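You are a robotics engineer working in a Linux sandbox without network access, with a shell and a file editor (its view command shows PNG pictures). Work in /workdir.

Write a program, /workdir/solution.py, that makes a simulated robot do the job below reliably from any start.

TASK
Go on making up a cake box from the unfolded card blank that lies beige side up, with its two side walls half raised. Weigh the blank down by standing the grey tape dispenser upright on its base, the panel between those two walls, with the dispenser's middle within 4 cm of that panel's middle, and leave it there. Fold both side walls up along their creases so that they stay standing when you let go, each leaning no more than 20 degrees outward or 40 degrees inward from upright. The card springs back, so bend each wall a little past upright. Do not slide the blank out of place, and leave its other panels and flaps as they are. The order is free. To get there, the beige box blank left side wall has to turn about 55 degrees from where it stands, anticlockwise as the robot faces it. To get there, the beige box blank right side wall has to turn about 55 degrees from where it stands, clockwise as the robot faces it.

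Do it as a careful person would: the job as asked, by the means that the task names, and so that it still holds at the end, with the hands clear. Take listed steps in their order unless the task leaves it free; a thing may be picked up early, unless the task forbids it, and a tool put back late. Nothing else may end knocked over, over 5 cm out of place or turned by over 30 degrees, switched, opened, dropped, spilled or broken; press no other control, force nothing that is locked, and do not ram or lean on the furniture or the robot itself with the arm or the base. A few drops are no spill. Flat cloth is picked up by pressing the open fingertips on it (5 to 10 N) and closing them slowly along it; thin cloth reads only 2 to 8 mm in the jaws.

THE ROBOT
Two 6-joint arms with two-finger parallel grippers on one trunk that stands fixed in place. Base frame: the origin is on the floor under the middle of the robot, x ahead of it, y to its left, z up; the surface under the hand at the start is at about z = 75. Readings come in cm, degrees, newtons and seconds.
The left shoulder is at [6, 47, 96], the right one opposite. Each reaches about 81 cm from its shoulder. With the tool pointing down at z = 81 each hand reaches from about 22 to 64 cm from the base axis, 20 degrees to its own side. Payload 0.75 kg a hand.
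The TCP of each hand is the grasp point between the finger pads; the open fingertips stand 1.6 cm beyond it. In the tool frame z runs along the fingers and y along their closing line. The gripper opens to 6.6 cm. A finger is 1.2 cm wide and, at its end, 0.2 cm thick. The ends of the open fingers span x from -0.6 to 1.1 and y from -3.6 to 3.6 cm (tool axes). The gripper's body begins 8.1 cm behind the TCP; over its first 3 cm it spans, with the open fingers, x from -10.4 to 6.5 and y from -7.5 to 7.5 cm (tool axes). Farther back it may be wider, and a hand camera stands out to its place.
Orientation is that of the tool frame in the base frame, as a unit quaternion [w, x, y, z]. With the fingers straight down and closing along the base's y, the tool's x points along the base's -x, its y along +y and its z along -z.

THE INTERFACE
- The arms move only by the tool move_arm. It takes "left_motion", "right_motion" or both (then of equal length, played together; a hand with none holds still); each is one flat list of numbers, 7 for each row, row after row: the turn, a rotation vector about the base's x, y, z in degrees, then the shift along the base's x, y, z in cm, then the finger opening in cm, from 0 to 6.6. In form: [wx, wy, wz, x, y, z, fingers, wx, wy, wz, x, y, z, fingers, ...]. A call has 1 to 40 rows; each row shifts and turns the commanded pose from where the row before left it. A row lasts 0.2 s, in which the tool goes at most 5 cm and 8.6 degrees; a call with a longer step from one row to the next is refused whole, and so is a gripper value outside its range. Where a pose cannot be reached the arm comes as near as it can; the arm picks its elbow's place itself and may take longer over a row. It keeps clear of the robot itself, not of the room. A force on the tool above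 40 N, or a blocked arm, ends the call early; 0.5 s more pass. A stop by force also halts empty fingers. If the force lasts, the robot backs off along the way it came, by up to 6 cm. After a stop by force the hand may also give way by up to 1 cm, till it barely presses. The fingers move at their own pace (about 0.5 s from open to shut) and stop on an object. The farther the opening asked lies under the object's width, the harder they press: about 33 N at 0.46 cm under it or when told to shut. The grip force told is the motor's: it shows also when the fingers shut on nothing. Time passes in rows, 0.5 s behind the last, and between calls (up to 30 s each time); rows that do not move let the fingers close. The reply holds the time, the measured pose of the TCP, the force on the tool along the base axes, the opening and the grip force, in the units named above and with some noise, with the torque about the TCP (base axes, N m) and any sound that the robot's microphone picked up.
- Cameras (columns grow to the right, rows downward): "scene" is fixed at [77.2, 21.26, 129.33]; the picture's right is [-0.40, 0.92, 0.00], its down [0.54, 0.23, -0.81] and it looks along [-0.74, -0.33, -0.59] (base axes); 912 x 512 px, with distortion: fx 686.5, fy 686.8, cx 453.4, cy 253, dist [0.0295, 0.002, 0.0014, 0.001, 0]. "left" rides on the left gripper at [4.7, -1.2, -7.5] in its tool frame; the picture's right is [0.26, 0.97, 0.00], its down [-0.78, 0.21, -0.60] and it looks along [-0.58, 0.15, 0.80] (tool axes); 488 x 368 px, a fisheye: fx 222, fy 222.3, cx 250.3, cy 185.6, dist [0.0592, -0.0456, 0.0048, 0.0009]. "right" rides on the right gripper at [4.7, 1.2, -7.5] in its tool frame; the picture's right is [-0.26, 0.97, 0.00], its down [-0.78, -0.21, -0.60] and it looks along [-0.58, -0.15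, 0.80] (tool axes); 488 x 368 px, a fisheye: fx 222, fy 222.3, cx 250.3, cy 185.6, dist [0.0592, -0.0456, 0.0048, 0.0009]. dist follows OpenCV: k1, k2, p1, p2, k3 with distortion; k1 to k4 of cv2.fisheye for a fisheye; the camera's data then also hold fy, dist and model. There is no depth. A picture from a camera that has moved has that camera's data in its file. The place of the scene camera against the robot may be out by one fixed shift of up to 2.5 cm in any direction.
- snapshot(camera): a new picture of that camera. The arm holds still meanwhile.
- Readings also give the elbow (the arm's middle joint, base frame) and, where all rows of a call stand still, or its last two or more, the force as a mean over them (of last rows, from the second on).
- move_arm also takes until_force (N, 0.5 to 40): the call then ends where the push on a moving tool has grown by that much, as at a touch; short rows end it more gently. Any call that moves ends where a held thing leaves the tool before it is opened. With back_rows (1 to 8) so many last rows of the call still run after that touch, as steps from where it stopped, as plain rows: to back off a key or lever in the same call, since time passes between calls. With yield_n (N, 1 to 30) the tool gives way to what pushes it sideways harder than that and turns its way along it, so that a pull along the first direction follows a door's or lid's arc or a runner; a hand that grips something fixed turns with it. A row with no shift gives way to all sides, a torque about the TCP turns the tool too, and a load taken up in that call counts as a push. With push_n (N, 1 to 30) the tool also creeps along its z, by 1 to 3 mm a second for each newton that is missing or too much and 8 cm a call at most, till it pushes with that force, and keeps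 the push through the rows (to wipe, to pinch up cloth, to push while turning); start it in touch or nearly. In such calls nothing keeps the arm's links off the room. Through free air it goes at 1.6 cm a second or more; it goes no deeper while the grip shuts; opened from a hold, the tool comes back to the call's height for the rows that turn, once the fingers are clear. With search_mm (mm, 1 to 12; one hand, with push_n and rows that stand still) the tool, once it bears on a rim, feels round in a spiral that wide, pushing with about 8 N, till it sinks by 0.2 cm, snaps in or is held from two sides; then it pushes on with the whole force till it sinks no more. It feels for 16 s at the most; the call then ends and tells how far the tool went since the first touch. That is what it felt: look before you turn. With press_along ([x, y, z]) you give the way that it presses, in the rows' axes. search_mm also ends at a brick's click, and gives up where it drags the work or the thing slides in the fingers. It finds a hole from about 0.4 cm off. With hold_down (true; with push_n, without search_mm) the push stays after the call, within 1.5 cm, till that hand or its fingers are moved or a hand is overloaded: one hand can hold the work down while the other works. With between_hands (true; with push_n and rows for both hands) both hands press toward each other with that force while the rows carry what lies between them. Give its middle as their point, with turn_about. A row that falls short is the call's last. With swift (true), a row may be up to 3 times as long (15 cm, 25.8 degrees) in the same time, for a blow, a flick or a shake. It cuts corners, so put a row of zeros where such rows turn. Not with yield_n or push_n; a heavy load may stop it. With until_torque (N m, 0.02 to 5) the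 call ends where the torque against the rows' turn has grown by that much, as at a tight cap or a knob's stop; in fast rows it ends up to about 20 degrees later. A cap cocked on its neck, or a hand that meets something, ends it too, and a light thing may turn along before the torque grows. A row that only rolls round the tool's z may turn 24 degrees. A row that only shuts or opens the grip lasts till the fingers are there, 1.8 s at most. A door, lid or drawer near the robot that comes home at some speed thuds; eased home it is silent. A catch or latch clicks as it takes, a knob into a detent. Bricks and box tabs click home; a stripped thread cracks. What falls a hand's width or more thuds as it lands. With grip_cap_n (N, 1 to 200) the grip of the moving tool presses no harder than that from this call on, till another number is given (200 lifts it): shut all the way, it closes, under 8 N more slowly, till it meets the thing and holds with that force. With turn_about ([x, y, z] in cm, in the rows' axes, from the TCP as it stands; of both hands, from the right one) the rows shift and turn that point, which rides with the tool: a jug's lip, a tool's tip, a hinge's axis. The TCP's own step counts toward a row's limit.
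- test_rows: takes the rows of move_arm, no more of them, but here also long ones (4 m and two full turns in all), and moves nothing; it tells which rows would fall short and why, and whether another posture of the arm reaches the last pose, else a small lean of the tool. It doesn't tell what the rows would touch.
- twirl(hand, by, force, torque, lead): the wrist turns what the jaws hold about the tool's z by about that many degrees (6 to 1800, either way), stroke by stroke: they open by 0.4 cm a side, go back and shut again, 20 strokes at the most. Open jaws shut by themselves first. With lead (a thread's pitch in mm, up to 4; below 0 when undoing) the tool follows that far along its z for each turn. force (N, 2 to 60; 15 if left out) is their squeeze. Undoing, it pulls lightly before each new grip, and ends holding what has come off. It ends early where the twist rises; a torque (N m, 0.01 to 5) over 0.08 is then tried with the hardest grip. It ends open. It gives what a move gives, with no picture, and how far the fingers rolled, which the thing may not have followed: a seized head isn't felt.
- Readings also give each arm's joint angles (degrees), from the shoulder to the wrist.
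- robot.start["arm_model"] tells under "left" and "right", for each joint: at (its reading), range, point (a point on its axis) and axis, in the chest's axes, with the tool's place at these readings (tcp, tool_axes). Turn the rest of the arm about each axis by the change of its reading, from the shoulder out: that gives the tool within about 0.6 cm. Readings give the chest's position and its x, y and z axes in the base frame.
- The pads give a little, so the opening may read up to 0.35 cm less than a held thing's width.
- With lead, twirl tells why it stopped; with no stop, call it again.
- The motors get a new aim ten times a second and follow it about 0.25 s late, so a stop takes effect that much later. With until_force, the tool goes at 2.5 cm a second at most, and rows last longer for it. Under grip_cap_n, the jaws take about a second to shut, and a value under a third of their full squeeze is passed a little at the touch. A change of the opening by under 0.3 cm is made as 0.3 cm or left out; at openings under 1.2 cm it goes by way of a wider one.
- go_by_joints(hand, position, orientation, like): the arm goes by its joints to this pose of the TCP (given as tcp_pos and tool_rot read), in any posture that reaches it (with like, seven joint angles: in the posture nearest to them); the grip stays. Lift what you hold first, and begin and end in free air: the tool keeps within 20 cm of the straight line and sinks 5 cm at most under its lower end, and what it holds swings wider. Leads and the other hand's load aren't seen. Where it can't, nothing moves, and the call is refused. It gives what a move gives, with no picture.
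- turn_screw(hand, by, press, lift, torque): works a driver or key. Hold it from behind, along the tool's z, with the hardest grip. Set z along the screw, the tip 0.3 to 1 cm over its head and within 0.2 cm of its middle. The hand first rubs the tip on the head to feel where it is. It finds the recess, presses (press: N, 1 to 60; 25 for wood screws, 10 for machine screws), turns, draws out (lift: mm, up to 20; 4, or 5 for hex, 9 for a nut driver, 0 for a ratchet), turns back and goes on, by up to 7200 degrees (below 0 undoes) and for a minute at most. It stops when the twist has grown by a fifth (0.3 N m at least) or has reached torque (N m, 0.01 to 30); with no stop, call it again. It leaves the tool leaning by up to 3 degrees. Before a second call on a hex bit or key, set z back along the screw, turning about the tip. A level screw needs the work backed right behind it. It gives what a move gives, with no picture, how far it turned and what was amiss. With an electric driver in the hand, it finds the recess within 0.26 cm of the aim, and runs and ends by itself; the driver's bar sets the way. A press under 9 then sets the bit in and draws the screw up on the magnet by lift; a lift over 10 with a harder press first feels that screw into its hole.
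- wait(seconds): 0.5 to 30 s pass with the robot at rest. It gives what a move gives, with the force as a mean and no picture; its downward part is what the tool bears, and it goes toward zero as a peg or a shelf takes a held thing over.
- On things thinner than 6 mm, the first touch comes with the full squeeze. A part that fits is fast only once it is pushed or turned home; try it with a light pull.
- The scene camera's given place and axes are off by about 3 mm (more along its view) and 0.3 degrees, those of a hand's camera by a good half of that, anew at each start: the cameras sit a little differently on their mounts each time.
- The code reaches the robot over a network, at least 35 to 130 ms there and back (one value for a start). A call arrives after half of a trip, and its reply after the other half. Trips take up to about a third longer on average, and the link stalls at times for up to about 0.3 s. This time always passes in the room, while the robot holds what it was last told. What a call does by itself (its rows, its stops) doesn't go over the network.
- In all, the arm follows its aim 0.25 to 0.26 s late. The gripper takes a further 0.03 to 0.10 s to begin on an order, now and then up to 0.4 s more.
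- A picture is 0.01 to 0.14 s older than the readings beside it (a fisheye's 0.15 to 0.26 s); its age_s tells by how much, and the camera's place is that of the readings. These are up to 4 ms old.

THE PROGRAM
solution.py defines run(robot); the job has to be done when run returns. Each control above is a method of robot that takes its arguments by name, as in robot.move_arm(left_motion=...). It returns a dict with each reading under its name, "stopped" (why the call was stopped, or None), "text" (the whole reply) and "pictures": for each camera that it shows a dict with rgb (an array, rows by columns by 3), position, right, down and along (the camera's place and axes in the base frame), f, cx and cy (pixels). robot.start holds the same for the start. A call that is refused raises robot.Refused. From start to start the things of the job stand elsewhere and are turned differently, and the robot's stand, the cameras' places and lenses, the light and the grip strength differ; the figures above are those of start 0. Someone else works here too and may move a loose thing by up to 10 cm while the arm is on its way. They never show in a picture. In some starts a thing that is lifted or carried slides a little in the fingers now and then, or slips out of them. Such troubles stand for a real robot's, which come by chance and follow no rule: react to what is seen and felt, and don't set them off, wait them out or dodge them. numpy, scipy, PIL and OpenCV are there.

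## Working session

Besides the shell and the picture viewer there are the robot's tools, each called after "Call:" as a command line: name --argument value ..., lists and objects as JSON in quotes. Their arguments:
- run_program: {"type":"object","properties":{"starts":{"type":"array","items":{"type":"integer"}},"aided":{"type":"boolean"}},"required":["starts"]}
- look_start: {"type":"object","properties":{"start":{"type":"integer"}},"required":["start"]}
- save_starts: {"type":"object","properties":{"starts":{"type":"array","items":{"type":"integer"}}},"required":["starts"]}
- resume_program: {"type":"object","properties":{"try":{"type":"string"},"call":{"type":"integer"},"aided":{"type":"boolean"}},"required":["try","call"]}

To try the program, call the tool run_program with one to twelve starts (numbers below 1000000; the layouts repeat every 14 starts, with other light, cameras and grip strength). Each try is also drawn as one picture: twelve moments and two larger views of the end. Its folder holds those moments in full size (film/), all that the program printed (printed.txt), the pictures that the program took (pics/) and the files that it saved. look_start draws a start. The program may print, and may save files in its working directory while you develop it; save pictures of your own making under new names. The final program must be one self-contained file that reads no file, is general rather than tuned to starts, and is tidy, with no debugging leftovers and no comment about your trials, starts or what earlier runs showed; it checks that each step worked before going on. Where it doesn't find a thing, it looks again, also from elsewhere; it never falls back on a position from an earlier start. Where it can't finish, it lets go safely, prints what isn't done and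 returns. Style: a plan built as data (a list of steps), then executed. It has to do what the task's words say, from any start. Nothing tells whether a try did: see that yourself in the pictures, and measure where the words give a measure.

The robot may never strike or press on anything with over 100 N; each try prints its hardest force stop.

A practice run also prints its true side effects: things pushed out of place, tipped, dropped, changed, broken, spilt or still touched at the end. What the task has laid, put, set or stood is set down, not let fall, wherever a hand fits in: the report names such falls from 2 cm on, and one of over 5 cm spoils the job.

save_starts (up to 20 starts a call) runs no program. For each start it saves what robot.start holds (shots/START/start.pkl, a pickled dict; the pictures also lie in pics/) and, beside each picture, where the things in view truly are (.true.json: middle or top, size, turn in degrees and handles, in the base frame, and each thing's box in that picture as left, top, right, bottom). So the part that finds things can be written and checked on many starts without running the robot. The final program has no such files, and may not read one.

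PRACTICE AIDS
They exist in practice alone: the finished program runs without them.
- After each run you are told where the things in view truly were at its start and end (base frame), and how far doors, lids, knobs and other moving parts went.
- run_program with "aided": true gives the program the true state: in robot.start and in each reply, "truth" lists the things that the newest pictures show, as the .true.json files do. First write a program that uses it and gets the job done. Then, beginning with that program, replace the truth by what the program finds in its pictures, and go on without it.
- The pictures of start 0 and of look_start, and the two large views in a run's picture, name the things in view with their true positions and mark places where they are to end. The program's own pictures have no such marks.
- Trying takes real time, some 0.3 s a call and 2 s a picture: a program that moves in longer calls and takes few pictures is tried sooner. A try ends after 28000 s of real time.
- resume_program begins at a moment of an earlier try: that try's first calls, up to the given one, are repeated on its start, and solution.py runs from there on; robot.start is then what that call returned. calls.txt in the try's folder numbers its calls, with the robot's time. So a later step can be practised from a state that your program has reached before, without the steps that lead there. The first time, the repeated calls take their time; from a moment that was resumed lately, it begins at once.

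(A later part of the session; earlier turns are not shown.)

```bash
cd /workdir && ls && cat build.sh && cat src/a_model.py
```

```text
build.sh
bundle.py
calib.pkl
calib2.pkl
clean.py
dev.py
exp2.py
exp_common.py
pics
runs
shots
solution.py
src
start0
sum.py
t1.py
t2.py
t3.py
t4.py
t5.py
t6.py
t7.py
util.py
v
cd /workdir; cat src/a_model.py src/b_vision.py src/c_arm.py src/d_job.py > clean.py
if [ "$1" = final ]; then cp clean.py solution.py; else cat clean.py src/z_log.py > solution.py; fi
"""Weigh a cake-box blank down with the tape dispenser and fold up its side walls.

Shape models of the blank and the dispenser are fitted to the yellow edges in the
pictures. A fit to a hand camera's picture also tells where that hand truly is, which
the joint readings give only roughly. Lengths are in cm, angles in degrees.
"""
import itertools
from collections import namedtuple

import cv2
import numpy as np
from scipy import ndimage
from scipy.spatial.transform import Rotation

TABLE = 75.0
UP = np.array([0.0, 0.0, 1.0])
HANDS = ("right", "left")
SIDE = {"right": -1, "left": 1}


def turn(yaw=0.0, pitch=0.0, roll=0.0):
    return Rotation.from_euler("ZYX", [yaw, pitch, roll], degrees=True).as_matrix()


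def from_rotvec(vector):
    return Rotation.from_rotvec(vector, degrees=True).as_matrix()


def to_rotvec(matrix):
    return Rotation.from_matrix(matrix).as_rotvec(degrees=True)


def frame(position=(0, 0, 0), rotation=np.eye(3)):
    pose = np.eye(4)
    pose[:3, :3], pose[:3, 3] = rotation, position
    return pose


def apply(pose, points):
    return np.asarray(points, float) @ pose[:3, :3].T + pose[:3, 3]


def unit(vectors):
    return vectors / (np.linalg.norm(vectors, axis=-1, keepdims=True) + 1e-12)


def wrap(angle):
    return (angle + 180.0) % 360.0 - 180.0


# ---------------------------------------------------------------- shapes

PLAIN, YELLOW, HIDDEN = 0, 1, 2


class Mesh:
    """Convex faces, each with the look of its front (anticlockwise) and of its back."""

    def __init__(self, faces):
        self.points = np.vstack([corners for corners, _, _ in faces])
        triangles, looks, edges, first = [], [], [], 0
        for corners, front, back in faces:
            n = len(corners)
            triangles += [(first, first + i, first + i + 1) for i in range(1, n - 1)]
            looks += [(front, back)] * (n - 2)
            edges += [(first + i, first + (i + 1) % n) for i in range(n)]
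            first += n
        self.triangles, self.looks, self.edges = map(np.array, (triangles, looks, edges))

    def cast(self, origin, rays):
        """The look of and the distance to what each ray meets first."""
        a, b, c = (self.points[self.triangles[:, i]] - origin for i in range(3))
        volume = np.einsum("ij,ij->i", a, np.cross(b, c))
        sign = np.sign(volume)[:, None]
        u, v, w = (rays @ (sign * np.cross(p, q)).T for p, q in ((b, c), (c, a), (a, b)))
        inside = (u >= 0) & (v >= 0) & (w >= 0) & (np.abs(volume) > 1e-9)
        distance = np.where(inside, np.abs(volume) / np.maximum(u + v + w, 1e-12), np.inf)
        hit, nearest = distance.argmin(1), distance.min(1)
        look = self.looks[hit, (volume[hit] > 0).astype(int)]
        return np.where(np.isfinite(nearest), look, PLAIN), nearest


# The blank's frame: origin under the middle of its base, x toward the lid.
BASE_X, BASE_Y, WALL, CARD = 6.1, 6.9, 6.73, 0.08
HOOK_ARC = [(3.3 - 3.2 * np.sin(t), WALL - 3.3 * np.cos(t)) for t in np.linspace(0, np.pi / 2, 5)]
HOOK = ([(0.1, 0), (WALL, 0), (WALL, WALL), HOOK_ARC[0]], [(WALL, WALL)] + HOOK_ARC[::-1])
DUST_FLAP = [(0, 0), (12.1, 0), (6.3, 6.15), (5.3, 6.15)]


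def panel(pose, outline, side=1):
    corners = apply(pose, [(x, side * y, 0) for x, y in outline])
    normal = np.cross(corners[1] - corners[0], corners[2] - corners[0])
    return (corners, YELLOW, PLAIN) if normal @ pose[:3, 2] > 0 else (corners, PLAIN, YELLOW)


def rectangle(x0, x1, y0, y1):
    return [(x0, y0), (x1, y0), (x1, y1), (x0, y1)]


def resting_panels():
    """All panels of the blank but the side walls."""
    back = frame((BASE_X, 0, CARD))
    front = frame((-BASE_X, 0, CARD), turn(180, -11.5))
    lid = back @ frame((WALL, 0, 0))
    tuck = lid @ frame((11.9, 0, 0), turn(0, -24))
    faces = [panel(frame((0, 0, CARD)), rectangle(-BASE_X, BASE_X, -BASE_Y, BASE_Y)),
             panel(back, rectangle(0, WALL, -7, 7)), panel(front, rectangle(0, WALL, -7, 7)),
             panel(lid, rectangle(0, 11.9, -6.8, 6.8)), panel(tuck, [(0, -6.8), (2.1, -6.4), (2.1, 6.4), (0, 6.8)])]
    for wall, side, angle in ((back, 1, 8.6), (back, -1, 5.6), (front, 1, 6.5), (front, -1, 10.5)):
        hinge = wall @ frame((0, 7 * side, 0), turn(roll=side * angle))
        faces += [panel(hinge, part, side) for part in HOOK]
    for side in (1, -1):
        faces.append(panel(lid @ frame((0, 6.8 * side, 0), turn(roll=side * 163.6)), DUST_FLAP, side))
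    return faces


def side_wall(side, angle):
    hinge = frame((0, side * BASE_Y, CARD), turn(roll=side * angle))
    return panel(hinge, rectangle(-BASE_X, BASE_X, 0, WALL), side)


def prism(outline, y0, y1, look):
    """A convex outline in x and z, drawn out along y."""
    near, far = (np.array([(x, y, z) for x, z in outline], float) for y in (y0, y1))
    rim = [np.array([near[i - 1], near[i], far[i], far[i - 1]]) for i in range(len(outline))]
    return [(corners, look, look) for corners in [near, far] + rim]


def circle(x, z, radius, n):
    return [(x + radius * np.cos(t), z + radius * np.sin(t)) for t in np.arange(n) * 2 * np.pi / n]


# The dispenser's frame: origin under its middle, x from the cutter toward the roll.
DISPENSER_X, DISPENSER_Y = 7.5, 2.9
CHEEK = [(-7.4, 5.4), (-6.1, 5.5), (-4.3, 3.4), (-1.0, 3.5), (3.3, 5.3), (6.3, 3.6), (7.45, 1.8)]
ROLL_X, ROLL_Z, ROLL_R, TAPE_Y = 2.7, 4.03, 3.25, 0.96
STRIP = [(-6.63, 5.68), (2.4, 7.24)]


def dispenser_faces():
    faces = prism(circle(ROLL_X, ROLL_Z, ROLL_R, 20), -TAPE_Y, TAPE_Y, YELLOW)
    faces += prism(STRIP, -TAPE_Y, TAPE_Y, YELLOW)[2:3]
    faces += prism(circle(ROLL_X, ROLL_Z, 1.6, 8), -2.1, 2.1, PLAIN)
    faces += prism(rectangle(-7.4, 7.4, 0, 1.6), -2.1, 2.1, PLAIN)
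    faces += prism(rectangle(-7.3, -6.0, 1.6, 5.4), -2.1, 2.1, PLAIN)
    for (x0, z0), (x1, z1) in zip(CHEEK, CHEEK[1:]):
        for side in (1, -1):
            faces += prism([(x0, 0), (x1, 0), (x1, z1), (x0, z0)], side * 2.1, side * DISPENSER_Y, PLAIN)
    return faces


# The outline of an open finger's end as the hand's camera sees it, in the tool's frame.
FINGER_END = np.array([(-0.58, 3.4, -0.8), (-0.25, 3.4, 1.6), (0.75, 3.4, 1.6), (0.8, 3.6, 1.6), (1.38, 4.8, -0.8)])


def finger_faces(opening):
    """Wedges that enclose the fingers, in the tool's frame."""
    faces = []
    for side in (1, -1):
        tip, root = (np.array([(x, side * (opening / 2 + y), z) for x, y in outline])
                     for outline, z in ((rectangle(-0.6, 1.1, -0.2, 0.7), 2.0),
                                        (rectangle(-2.0, 3.3, -0.2, 5.0), -6.0)))
        faces += [(np.array([tip[i - 1], tip[i], root[i], root[i - 1]]), HIDDEN, HIDDEN) for i in range(4)]
    return faces


def placed(pose, faces):
    return [(apply(pose, corners), front, back) for corners, front, back in faces]


RESTING_PANELS = resting_panels()
DISPENSER = dispenser_faces()
```

```bash
cd /workdir && cat src/b_vision.py
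```

```text
# ---------------------------------------------------------------- vision
# A state is a dict of arrays: "blank" (x, y, yaw), "walls" (the angles from flat of the
# walls on the robot's right and left), "dispenser" (x, y, z, yaw, pitch, roll) and
# "camera" (the rotation vector and shift that correct the camera's given pose).

RESTING_POINTS, DISPENSER_POINTS = Mesh(RESTING_PANELS).points, Mesh(DISPENSER).points


def blank_pose(state):
    x, y, yaw = state["blank"]
    return frame((x, y, TABLE), turn(yaw))


def dispenser_pose(state):
    return frame(state["dispenser"][:3], turn(*state["dispenser"][3:]))


def dispenser_state(pose):
    return np.r_[pose[:3, 3], Rotation.from_matrix(pose[:3, :3]).as_euler("ZYX", degrees=True)]


def parts(state):
    """The name, pose, faces and corner points of each part that a state holds."""
    found = []
    if "blank" in state:
        pose = blank_pose(state)
        found.append(("blank", pose, RESTING_PANELS, RESTING_POINTS))
        for hand, angle in zip(HANDS, state["walls"]):
            face = side_wall(SIDE[hand], angle)
            found.append((hand + " wall", pose, [face], face[0]))
    if "dispenser" in state:
        found.append(("dispenser", dispenser_pose(state), DISPENSER, DISPENSER_POINTS))
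    return found


def yellowness(rgb):
    """A picture's yellow chroma, and a mask of what is as yellow as card or tape."""
    image = cv2.GaussianBlur(rgb.astype(np.float32), (0, 0), 0.7)
    pixels = image[::4, ::4].reshape(-1, 3)
    pixels = pixels[(pixels.min(1) > 30) & (pixels.max(1) < 245) & (np.ptp(pixels, axis=1) < 0.25 * pixels.max(1))]
    if len(pixels) > 200:
        image = image / np.median(pixels / pixels.mean(1, keepdims=True), axis=0)
    red, green, blue = cv2.split(image)
    chroma = np.clip(np.minimum(green - blue - 0.4 * np.maximum(red - green, 0), red - blue), 0, None)
    return chroma, np.clip((chroma / (green + 40) - 0.07) / 0.06, 0, 1)


def camera_pose(picture):
    axes = np.column_stack([picture[axis] for axis in ("right", "down", "along")])
    return frame(picture["position"], Rotation.from_matrix(axes).as_matrix())


class View:
    """One picture. Its pose is corrected about a pivot: the TCP, or the fixed camera itself."""

    def __init__(self, picture, tool=None, opening=None):
        self.lens = picture
        self.pose = camera_pose(picture)
        self.chroma, self.mask = yellowness(picture["rgb"])
        self.pivot = (self.pose if tool is None else tool)[:3, 3]
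        self.fingers = [] if tool is None else placed(tool, finger_faces(opening))

    def correction(self, state):
        rotation = from_rotvec(state["camera"][:3])
        return frame(self.pivot + state["camera"][3:] - rotation @ self.pivot, rotation)

    def camera(self, state):
        return self.correction(state) @ self.pose

    def project(self, state, points):
        """The pixels of points; those that the lens cannot see land far outside the picture."""
        x, y, z = np.moveaxis(apply(np.linalg.inv(self.camera(state)), points), -1, 0)
        k, radius = self.lens["dist"], np.hypot(x, y) + 1e-9
        angle = np.arctan2(radius, z)
        if self.lens["model"] == "fisheye":
            scale = angle * np.polyval([k[3], k[2], k[1], k[0], 1], angle ** 2) / radius
            u, v, seen = x * scale, y * scale, angle < 1.07
        else:
            x, y = x / np.maximum(z, 1e-3), y / np.maximum(z, 1e-3)
            r2 = x * x + y * y
            scale = np.polyval([k[4], k[1], k[0], 1], r2)
            u = x * scale + 2 * k[2] * x * y + k[3] * (r2 + 2 * x * x)
            v = y * scale + 2 * k[3] * x * y + k[2] * (r2 + 2 * y * y)
            seen = angle < 1.0
        pixels = np.stack([self.lens["f"] * u + self.lens["cx"], self.lens["fy"] * v + self.lens["cy"]], -1)
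        return np.where(seen[..., None], pixels, -1000.0)

    def contains(self, pixels, margin=3):
        return ((pixels > margin) & (pixels < np.array(self.mask.shape[::-1]) - margin)).all(-1)

    def mesh(self, state):
        """All that the state and the fingers put in view, and the part of each point."""
        faces, names = [], []
        for name, pose, own, points in parts(state):
            faces += placed(pose, own)
            names += [name] * len(points)
        return Mesh(faces + placed(self.correction(state), self.fingers)), np.array(names)


def sample(image, pixels):
    return ndimage.map_coordinates(image, [pixels[..., 1], pixels[..., 0]], order=1, mode="constant")


class Outline:
    """Points on the models' edges where the picture should change from plain to yellow."""

    def __init__(self, view, state):
        mesh, names = view.mesh(state)
        edges = mesh.edges[mesh.edges[:, 0] < len(names)]
        middles = mesh.points[edges].mean(1).round(3)
        edges = edges[np.unique(middles, axis=0, return_index=True)[1]]
        lengths = np.linalg.norm(mesh.points[edges[:, 0]] - mesh.points[edges[:, 1]], axis=1)
        counts = np.maximum(1, np.round(lengths / 0.5)).astype(int)
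        ends = np.repeat(edges, counts, axis=0)
        share = np.concatenate([(np.arange(n) + 0.5) / n for n in counts])[:, None]
        a, b = mesh.points[ends[:, 0]], mesh.points[ends[:, 1]]
        eye = view.camera(state)[:3, 3]
        offset = a + share * (b - a) - eye
        rays, across = unit(offset), unit(np.cross(offset, b - a)) / view.lens["f"]
        (one, one_depth), (other, other_depth) = (mesh.cast(eye, rays + s * across) for s in (0.05, -0.05))
        in_front = np.minimum(one_depth, other_depth) > np.linalg.norm(offset, axis=1) - 0.3
        keep = np.flatnonzero((one + other == YELLOW) & in_front)
        for look, s in ((one, 3), (other, -3)):
            beside = rays[keep] + s * across[keep]
            keep = keep[(mesh.cast(eye, beside)[0] == look[keep]) & view.contains(view.project(state, eye + beside))]
        self.view, self.ends, self.share, self.names = view, ends[keep], share[keep], names[ends[keep, 0]]
        inward = across[keep] * np.where(one[keep] == YELLOW, 1, -1)[:, None]
        self.normals = unit(view.project(state, eye + rays[keep] + inward) - self.pixels(state))

    def pixels(self, state):
        points = np.vstack([apply(pose, own) for _, pose, _, own in parts(state)])
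        a, b = points[self.ends[:, 0]], points[self.ends[:, 1]]
        return self.view.project(state, a + self.share * (b - a))

    def contrast(self, state, reach):
        """How much yellower the picture is inside each point than outside it."""
        pixels, step = self.pixels(state), reach * self.normals
        return sample(self.view.mask, pixels + step) - sample(self.view.mask, pixels - step)

    def offsets(self, state, reach):
        """How far along its normal each point lies from a yellow edge, and whether one is there."""
        steps = np.arange(-reach - 3, reach + 3.01, 0.25)
        line = self.pixels(state)[:, None] + steps[:, None] * self.normals[:, None]
        slope = 4 * ndimage.gaussian_filter1d(sample(self.view.chroma, line), 3, axis=1, order=1)[:, 12:-12]
        mask = sample(self.view.mask, line)
        slope = slope * (mask[:, 24:] - mask[:, :-24] > 0.4)
        steps = steps[12:-12]
        best = (slope * np.exp(-0.5 * (steps / (reach + 4)) ** 2)).argmax(1)
        return steps[best], (slope.max(1) > 2) & (np.abs(steps[best]) < reach)


def shifted(state, keys, change):
    sizes = np.cumsum([len(state[key]) for key in keys])[:-1]
    return {**state, **{key: state[key] + part for key, part in zip(keys, np.split(change, sizes))}}


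def refine(view, prior, spread, state=None, reaches=(10, 6, 4, 3)):
    """Fit the entries named in spread (their doubts about the prior) to the picture's edges."""
    state, keys = state or prior, list(spread)
    sigma = np.concatenate([spread[key] for key in keys]).astype(float)
    for reach in reaches:
        outline = Outline(view, state)
        if len(outline.names) < 8:
            break
        offsets, found = outline.offsets(state, reach)
        pixels = outline.pixels(state)
        slopes = np.column_stack([((outline.pixels(shifted(state, keys, 1e-3 * step)) - pixels)
                                   * outline.normals).sum(1) * 1e3 for step in np.diag(sigma)])
        gone = np.concatenate([state[key] - prior[key] for key in keys]) / sigma
        change = np.zeros(len(sigma))
        for scale in np.geomspace(reach, reach / 5, 6):
            weights = 0.5 * found / (1 + ((offsets - slopes @ change) / scale) ** 2) ** 1.5
            change = np.linalg.solve(slopes.T * weights @ slopes + np.eye(len(sigma)),
                                     slopes.T * weights @ offsets - gone)
        state = shifted(state, keys, change * sigma)
    return state


def support(view, state):
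    """For each part: how many of its outline's points lie on an edge, and their share."""
    outline = Outline(view, state)
    offsets, found = outline.offsets(state, 4)
    good = found & (np.abs(offsets) < 2)
    return {name: (int(good[outline.names == name].sum()),
                   good[outline.names == name].sum() / max(1, (outline.names == name).sum()))
            for name, _, _, _ in parts(state)}


def aim(view, state):
    """Turn a hand camera's pose to where the models' outline best parts yellow from plain."""
    outline = Outline(view, state)
    if len(outline.names) < 8:
        return state
    for step, reach in ((3.0, 8), (1.0, 4)):
        trials = [shifted(state, ["camera"], np.r_[step * np.array(turns), 0, 0, 0])
                  for turns in itertools.product(range(-2, 3), repeat=3)]
        state = max(trials, key=lambda trial: outline.contrast(trial, reach).mean())
    return state


def finger_shift(view, tool):
    """How far the open fingers lie from their place in a hand's picture (tool axes), or None."""
    state = {"camera": np.zeros(6)}
    axes = tool[:3, :3].T @ view.pose[:3, :3]
    grid = np.array(list(itertools.product(np.linspace(-1, 1, 15), repeat=3))) * (0.6, 0.6, 1.1) @ axes.T
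    shift = np.zeros(3)
    for size, blur in ((1.0, 1.3), (0.2, 0.7)):
        grey = cv2.GaussianBlur(view.lens["rgb"].mean(2), (0, 0), blur)
        shifts, scores = shift + size * grid, []
        for side in (1, -1):
            corners = FINGER_END * (1, side, 1)
            points = np.linspace(corners[[0, 1, 3]], corners[[1, 2, 4]], 10)[1:-1]
            along = unit(np.diff(view.project(state, apply(tool, points[[0, -1]])), axis=0))
            inward = side * 1.5 * along[..., ::-1] * (-1, 1)
            pixels = view.project(state, apply(tool, points + shifts[:, None, None]))
            scores.append((sample(grey, pixels - inward) - sample(grey, pixels + inward)).mean((1, 2)))
        best = np.argmax(np.sum(scores, axis=0))
        shift = shifts[best]
    return shift if np.min(scores, axis=0)[best] > 15 else None


def blank_probes():
    """Points that look yellow and points that do not, on and round the blank."""
    mesh = Mesh(RESTING_PANELS + [side_wall(side, 45) for side in (1, -1)])
    x, y = np.meshgrid(np.arange(-16.0, 31, 1.5), np.arange(-16.5, 17, 1.5))
    eye = 1000 * UP
    rays = unit(np.stack([x, y, 0 * x], -1).reshape(-1, 3) - eye)
    look, distance = mesh.cast(eye, rays)
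    points = eye + rays * np.minimum(distance, -eye[2] / rays[:, 2])[:, None]
    near = ndimage.binary_dilation((look == YELLOW).reshape(x.shape), iterations=2).ravel()
    return points[look == YELLOW], points[near & (look != YELLOW)]


def tape_probes():
    """Points along the top of the tape, and points beside it."""
    arc = [(x, z) for x, z in circle(ROLL_X, ROLL_Z, ROLL_R, 24) if x > ROLL_X and z > ROLL_Z + 1]
    top = np.array([(x, 0, z) for x, z in [*np.linspace(*STRIP, 12)[1:], *arc]])
    ends = [(-8.0, 0, 5.5), (-9.0, 0, 5.5), (8.0, 0, 4.0), (9.0, 0, 4.0)]
    return top, np.vstack([top + (0, 2.4, 0), top - (0, 2.4, 0), ends])


def peaks(view, state, probes, yaws, count):
    """The places (x, y, yaw) on the table where the probes agree best with the picture."""
    cell, rim = 0.5, 72
    xs, ys = np.arange(15, 70, cell), np.arange(-60, 60, cell)
    x, y = np.meshgrid(*(axis[0] + cell * np.arange(-rim, len(axis) + rim) for axis in (xs, ys)), indexing="ij")
    layers = []
    for z in range(9):
        pixels = view.project(state, np.stack([x, y, 0 * x + TABLE + z], -1))
        layers.append(((sample(view.mask, pixels) - 0.5) * view.contains(pixels)).astype(np.float32))
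    scores = np.zeros((len(yaws), len(xs), len(ys)), np.float32)
    for score, yaw in zip(scores, yaws):
        for points, sign in zip(probes, (1, -1)):
            for i, j, z in np.round(points @ turn(yaw).T / (cell, cell, 1) + (rim, rim, 0)).astype(int):
                score += layers[z][i:i + len(xs), j:j + len(ys)] * (sign / len(points))
    tops = np.argwhere((scores == ndimage.maximum_filter(scores, 7)) & (scores > 0.25))
    tops = sorted(tops, key=lambda top: -scores[tuple(top)])[:count]
    return [(xs[i], ys[j], float(yaws[k])) for k, i, j in tops]


def convincing(count, share, least=20):
    return count >= least and share >= 0.55


def find_blank(view, state, camera_doubt):
    """The state with the blank that a picture shows anywhere on the table, or None."""
    for place in peaks(view, state, blank_probes(), np.arange(-180, 180, 5), 3):
        prior = {**state, "blank": np.array(place)}
        fit = refine(view, prior, {"blank": (3, 3, 8), "camera": camera_doubt}, reaches=(16, 12, 8, 5, 3))
        if convincing(*support(view, fit)["blank"], least=60):
            return fit
    return None


def cutter_contrast(view, state):
    """How much lighter the dispenser's cutter end looks than its dark hub."""
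    grey = cv2.GaussianBlur(view.lens["rgb"].mean(2), (0, 0), 1.0) + 10
    cutter, hub = (sample(grey, view.project(state, apply(dispenser_pose(state), [(x, y, z), (x, -y, z)])))
                   for x, y, z in ((-6.7, 1.9, 5.4), (ROLL_X, 1.6, 5.6)))
    return (cutter.min() - hub.min()) / (cutter.min() + hub.min()) if min(*cutter, *hub) > 0 else 0.0


def find_dispenser(view, state):
    """The state with the upright dispenser that a picture shows anywhere on the table, or None."""
    places = peaks(view, state, tape_probes(), np.arange(-180, 180, 6), 8)
    best, best_score = None, 0.0
    for skew in (0, 12, -12):
        for x, y, yaw in places:
            prior = {**state, "dispenser": np.array([x, y, TABLE, yaw + skew, 0, 0])}
            fit = refine(view, prior, {"dispenser": (2, 2, 0.15, 12, 0.5, 0.5)}, reaches=(14, 10, 6, 4, 3))
            count, share = support(view, fit)["dispenser"]
            contrast = cutter_contrast(view, fit)
            if convincing(count, share) and contrast > -0.05 and share + contrast > best_score:
                best, best_score = fit, share + contrast
        if best_score > 1.0:
            break
    return best


def find_wall(view, state, hand):
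    """The state with the wall on that hand's side at the angle that explains the picture best."""
    side, angles = SIDE[hand], np.arange(5.0, 160, 5)
    x, radius, angle = np.meshgrid(np.linspace(-5.6, 5.6, 12), (3.0, 5.0, 6.3), np.radians(angles))
    swept = np.stack([x, side * (BASE_Y + radius * np.cos(angle)), radius * np.sin(angle)], -1)
    points = apply(blank_pose(state), swept.reshape(-1, 3))
    eye, pixels = view.camera(state)[:3, 3], view.project(state, points)
    evidence = (sample(view.mask, pixels) - 0.5) * view.contains(pixels)
    trials = [{**state, "walls": np.where(np.array(HANDS) == hand, angle, state["walls"])} for angle in angles]
    return max(trials, key=lambda trial: evidence @ (view.mesh(trial)[0].cast(eye, unit(points - eye))[0] == YELLOW))
```

```bash
cd /workdir && cat src/c_arm.py
```

```text
# ---------------------------------------------------------------- arms and cameras

OPEN, SHUT = 6.6, 0.0
FINGERTIP = np.array([-0.25, 0.0, 1.6])  # the leading edge of the fingertips, in the tool's frame
TRAVEL_Z = TABLE + 14.0
JOINTS = [0, 1, 3, 4, 5, 6]
SLACK = np.array([0.45, 1.9, 1.0, 0.5, 0.6, 0.1])  # the command a joint's friction takes up on reversing
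PLATFORM_X, PLATFORM_Z = 18.0, 85.0  # the edge of the robot's own platform, with a margin
HAND_CORNERS = [(6.5, -2.5, -7.5), (6.5, 2.5, -7.5), (3, -7.5, -8), (3, 7.5, -8), (-3, -7.5, -8), (-3, 7.5, -8),
                (-10.4, -3, -8), (-10.4, 3, -8)]


class Trouble(Exception):
    """A step did not work out."""


def tool_pose(position, yaw, lean=0.0):
    """The fingers point down and, by the lean, along the heading yaw; they close across it."""
    return frame(position, turn(yaw, -lean) @ np.diag([-1.0, 1.0, -1.0]))


def heading(pose):
    return np.degrees(np.arctan2(-pose[0, 1], pose[1, 1]))


def raised(pose, height):
    return frame(height * UP) @ pose


def way(start, end):
    """The rotation vector and the shift from one pose to another."""
    return np.r_[to_rotvec(end[:3, :3] @ start[:3, :3].T), end[:3, 3] - start[:3, 3]]


def stepped(pose, step):
    return frame(pose[:3, 3] + step[3:], from_rotvec(step[:3]) @ pose[:3, :3])


class SceneCamera:
    doubt = (0.3, 0.3, 0.3, 0.01, 0.01, 1.5)

    def __init__(self, robot):
        self.robot, self.error = robot, np.zeros(6)

    def view(self):
        return View(self.robot.snapshot(camera="scene")["pictures"]["scene"])


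class Arm:
    """One arm with its camera, driven in true poses rather than in those the joints read."""

    doubt = (3.0, 3.0, 3.0, 0.5, 0.5, 0.5)

    def __init__(self, robot, hand):
        self.robot, self.hand, self.reply, self.opening = robot, hand, robot.start, OPEN
        self.error = np.zeros(6)  # the way from the read pose to the true one
        self.read = self.command = self.read_pose()
        self.mount = np.linalg.inv(self.read) @ camera_pose(robot.start["pictures"][hand])
        self.mount_error = np.zeros(3)
        self.senses = np.zeros(6)  # the way each joint last turned
        self.model = robot.start["arm_model"][hand]
        self.pivots = np.add(self.model["point"], robot.start["chest position"])
        chain = np.vstack([np.array(self.model["point"])[[1, 3, 5]], self.model["tcp"]])
        self.upper, self.fore, self.length = np.linalg.norm(np.diff(chain, axis=0), axis=1)

    def reading(self, name):
        return np.array(self.reply[f"{self.hand}_{name}"])

    def read_pose(self):
        return frame(self.reading("tcp_pos"), Rotation.from_quat(np.roll(self.reading("tool_rot"), -1)).as_matrix())

    @property
    def pose(self):
        return stepped(self.read, self.error)

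    @property
    def holding(self):
        return self.opening == SHUT and abs(self.reading("gripper_width") - 2 * DISPENSER_Y) < 0.5

    def view(self):
        picture = self.robot.snapshot(camera=self.hand)["pictures"][self.hand]
        self.read = camera_pose(picture) @ np.linalg.inv(self.mount)
        picture = {**picture, "position": picture["position"] - self.read[:3, :3] @ self.mount_error}
        return View(picture, self.read, float(self.reading("gripper_width")))

    def wrist(self, pose):
        return pose[:3, 3] - self.length * pose[:3, 2] - self.pivots[1]

    def reaches(self, pose):
        """Whether a pose is clear of full stretch, the wrist's limits and the robot's platform."""
        read = stepped(pose, -self.error)
        wrist = self.wrist(read)
        span = np.linalg.norm(wrist)
        if not 22 < span < self.upper + self.fore - 2.5:
            return False
        sideways = unit(np.cross(UP, wrist))
        droop = np.degrees(np.arccos((span ** 2 + self.fore ** 2 - self.upper ** 2) / (2 * span * self.fore)))
        forearm = from_rotvec(droop * sideways) @ unit(wrist)
        hinge = unit(np.cross(forearm, read[:3, 2]))
        cosines = np.clip([hinge @ sideways, forearm @ read[:3, 2], hinge @ read[:3, 1]], -1, 1)
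        roll, bend, twist = np.degrees(np.arccos(cosines))
        x, _, z = apply(pose, HAND_CORNERS).T
        return roll < 85 and 17 < bend < 105 and twist < 160 and ((x > PLATFORM_X) | (z > PLATFORM_Z)).all()

    def swing(self, start, end):
        """Poses from start to end that turn the way round which the wrist allows."""
        bearings = [np.degrees(np.arctan2(*self.wrist(pose)[1::-1])) for pose in (start, end)]
        first, last = (bearing + wrap(heading(pose) - bearing) for pose, bearing in zip((start, end), bearings))
        spin = np.r_[(last - first) * UP, 0, 0, 0]
        rest = way(start, stepped(end, -spin))
        shares = np.linspace(0, 1, 3 + int(abs(last - first) / 20))[1:]
        return [stepped(stepped(start, share * rest), share * spin) for share in shares]

    def jacobian(self):
        moved, columns = np.eye(4), []
        turned = self.reading("joint angles") - self.model["at"]
        for i in JOINTS:
            axis, pivot = moved[:3, :3] @ self.model["axis"][i], apply(moved, self.pivots[i])
            columns.append(np.r_[axis, np.radians(np.cross(axis, self.read[:3, 3] - pivot))])
            moved = frame(pivot, from_rotvec(turned[i] * axis)) @ frame(-pivot) @ moved
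        return np.column_stack(columns)

    def drive(self, commands, speed=3.5, rest=1):
        """Run through commanded poses at speed cm a row."""
        steps = []
        for start, end in zip([self.command] + commands, commands):
            step = way(start, end)
            n = int(max(np.linalg.norm(step[:3]) / 7.5, np.linalg.norm(step[3:]) / speed)) + 1
            steps += [step / n] * n
        steps += [np.zeros(6)] * rest
        for first in range(0, len(steps), 40):
            rows = [float(value) for step in steps[first:first + 40] for value in (*step, self.opening)]
            before = self.reading("joint angles")
            self.reply = self.robot.move_arm(**{self.hand + "_motion": rows})
            self.read = self.read_pose()
            turned = (self.reading("joint angles") - before)[JOINTS]
            self.senses = np.where(np.abs(turned) > 0.5, np.sign(turned), self.senses)
            if self.reply["stopped"]:
                self.command = self.read
                raise Trouble(f"the {self.hand} arm was stopped: {self.reply['stopped']}")
            for step in steps[first:first + 40]:
                self.command = stepped(self.command, step)

    def move(self, poses, speed=3.5):
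        self.drive([stepped(pose, -self.error) for pose in poses], speed)

    def nudge(self, poses, speed=1.2):
        """A short, exact move: by the way that is left, taking up the slack of joints that reverse."""
        jacobian, commands = self.jacobian(), [self.command]
        for start, end in zip([self.pose] + poses, poses):
            turns = np.linalg.lstsq(jacobian, way(start, end), rcond=0.01)[0]
            senses = np.where(np.abs(turns) > 0.05 + 0.15 * SLACK, np.sign(turns), self.senses)
            commands.append(stepped(commands[-1], jacobian @ (SLACK * (senses - self.senses) / 2)))
            commands.append(stepped(commands[-1], way(start, end)))
            self.senses = senses
        self.drive(commands[1:], speed)

    def grip(self, opening):
        self.opening = opening
        self.drive([], rest=4)

    def rise(self):
        if self.pose[2, 3] < TRAVEL_Z - 2:
            self.nudge([raised(self.pose, TRAVEL_Z - self.pose[2, 3])], speed=1.8)

    def travel(self, pose):
        """Take the empty hand to a pose, upright and above everything on the table."""
        self.rise()
        step = way(self.pose, pose)
        if np.linalg.norm(step[:3]) < 25 and np.linalg.norm(step[3:5]) < 3:
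            self.move([pose])
            return
        start, end = (tool_pose((*p[:2, 3], max(p[2, 3], TRAVEL_Z + 1)), heading(p)) for p in (self.pose, pose))
        start, end = (self.drawn_in(p) for p in (start, end))
        self.move([start] + self.swing(start, end) + [raised(pose, max(0, TRAVEL_Z - pose[2, 3])), pose])

    def drawn_in(self, pose):
        """The pose, brought as much nearer to the shoulder as an easy reach asks."""
        out = self.wrist(pose) * (1, 1, 0)
        return frame(-unit(out) * max(0, np.linalg.norm(out) - 50)) @ pose

    def park(self):
        pose = tool_pose((36, 44 * SIDE[self.hand], TABLE + 22), -30 * SIDE[self.hand])
        if np.linalg.norm(way(self.pose, pose)[3:]) > 4:
            self.travel(pose)
```

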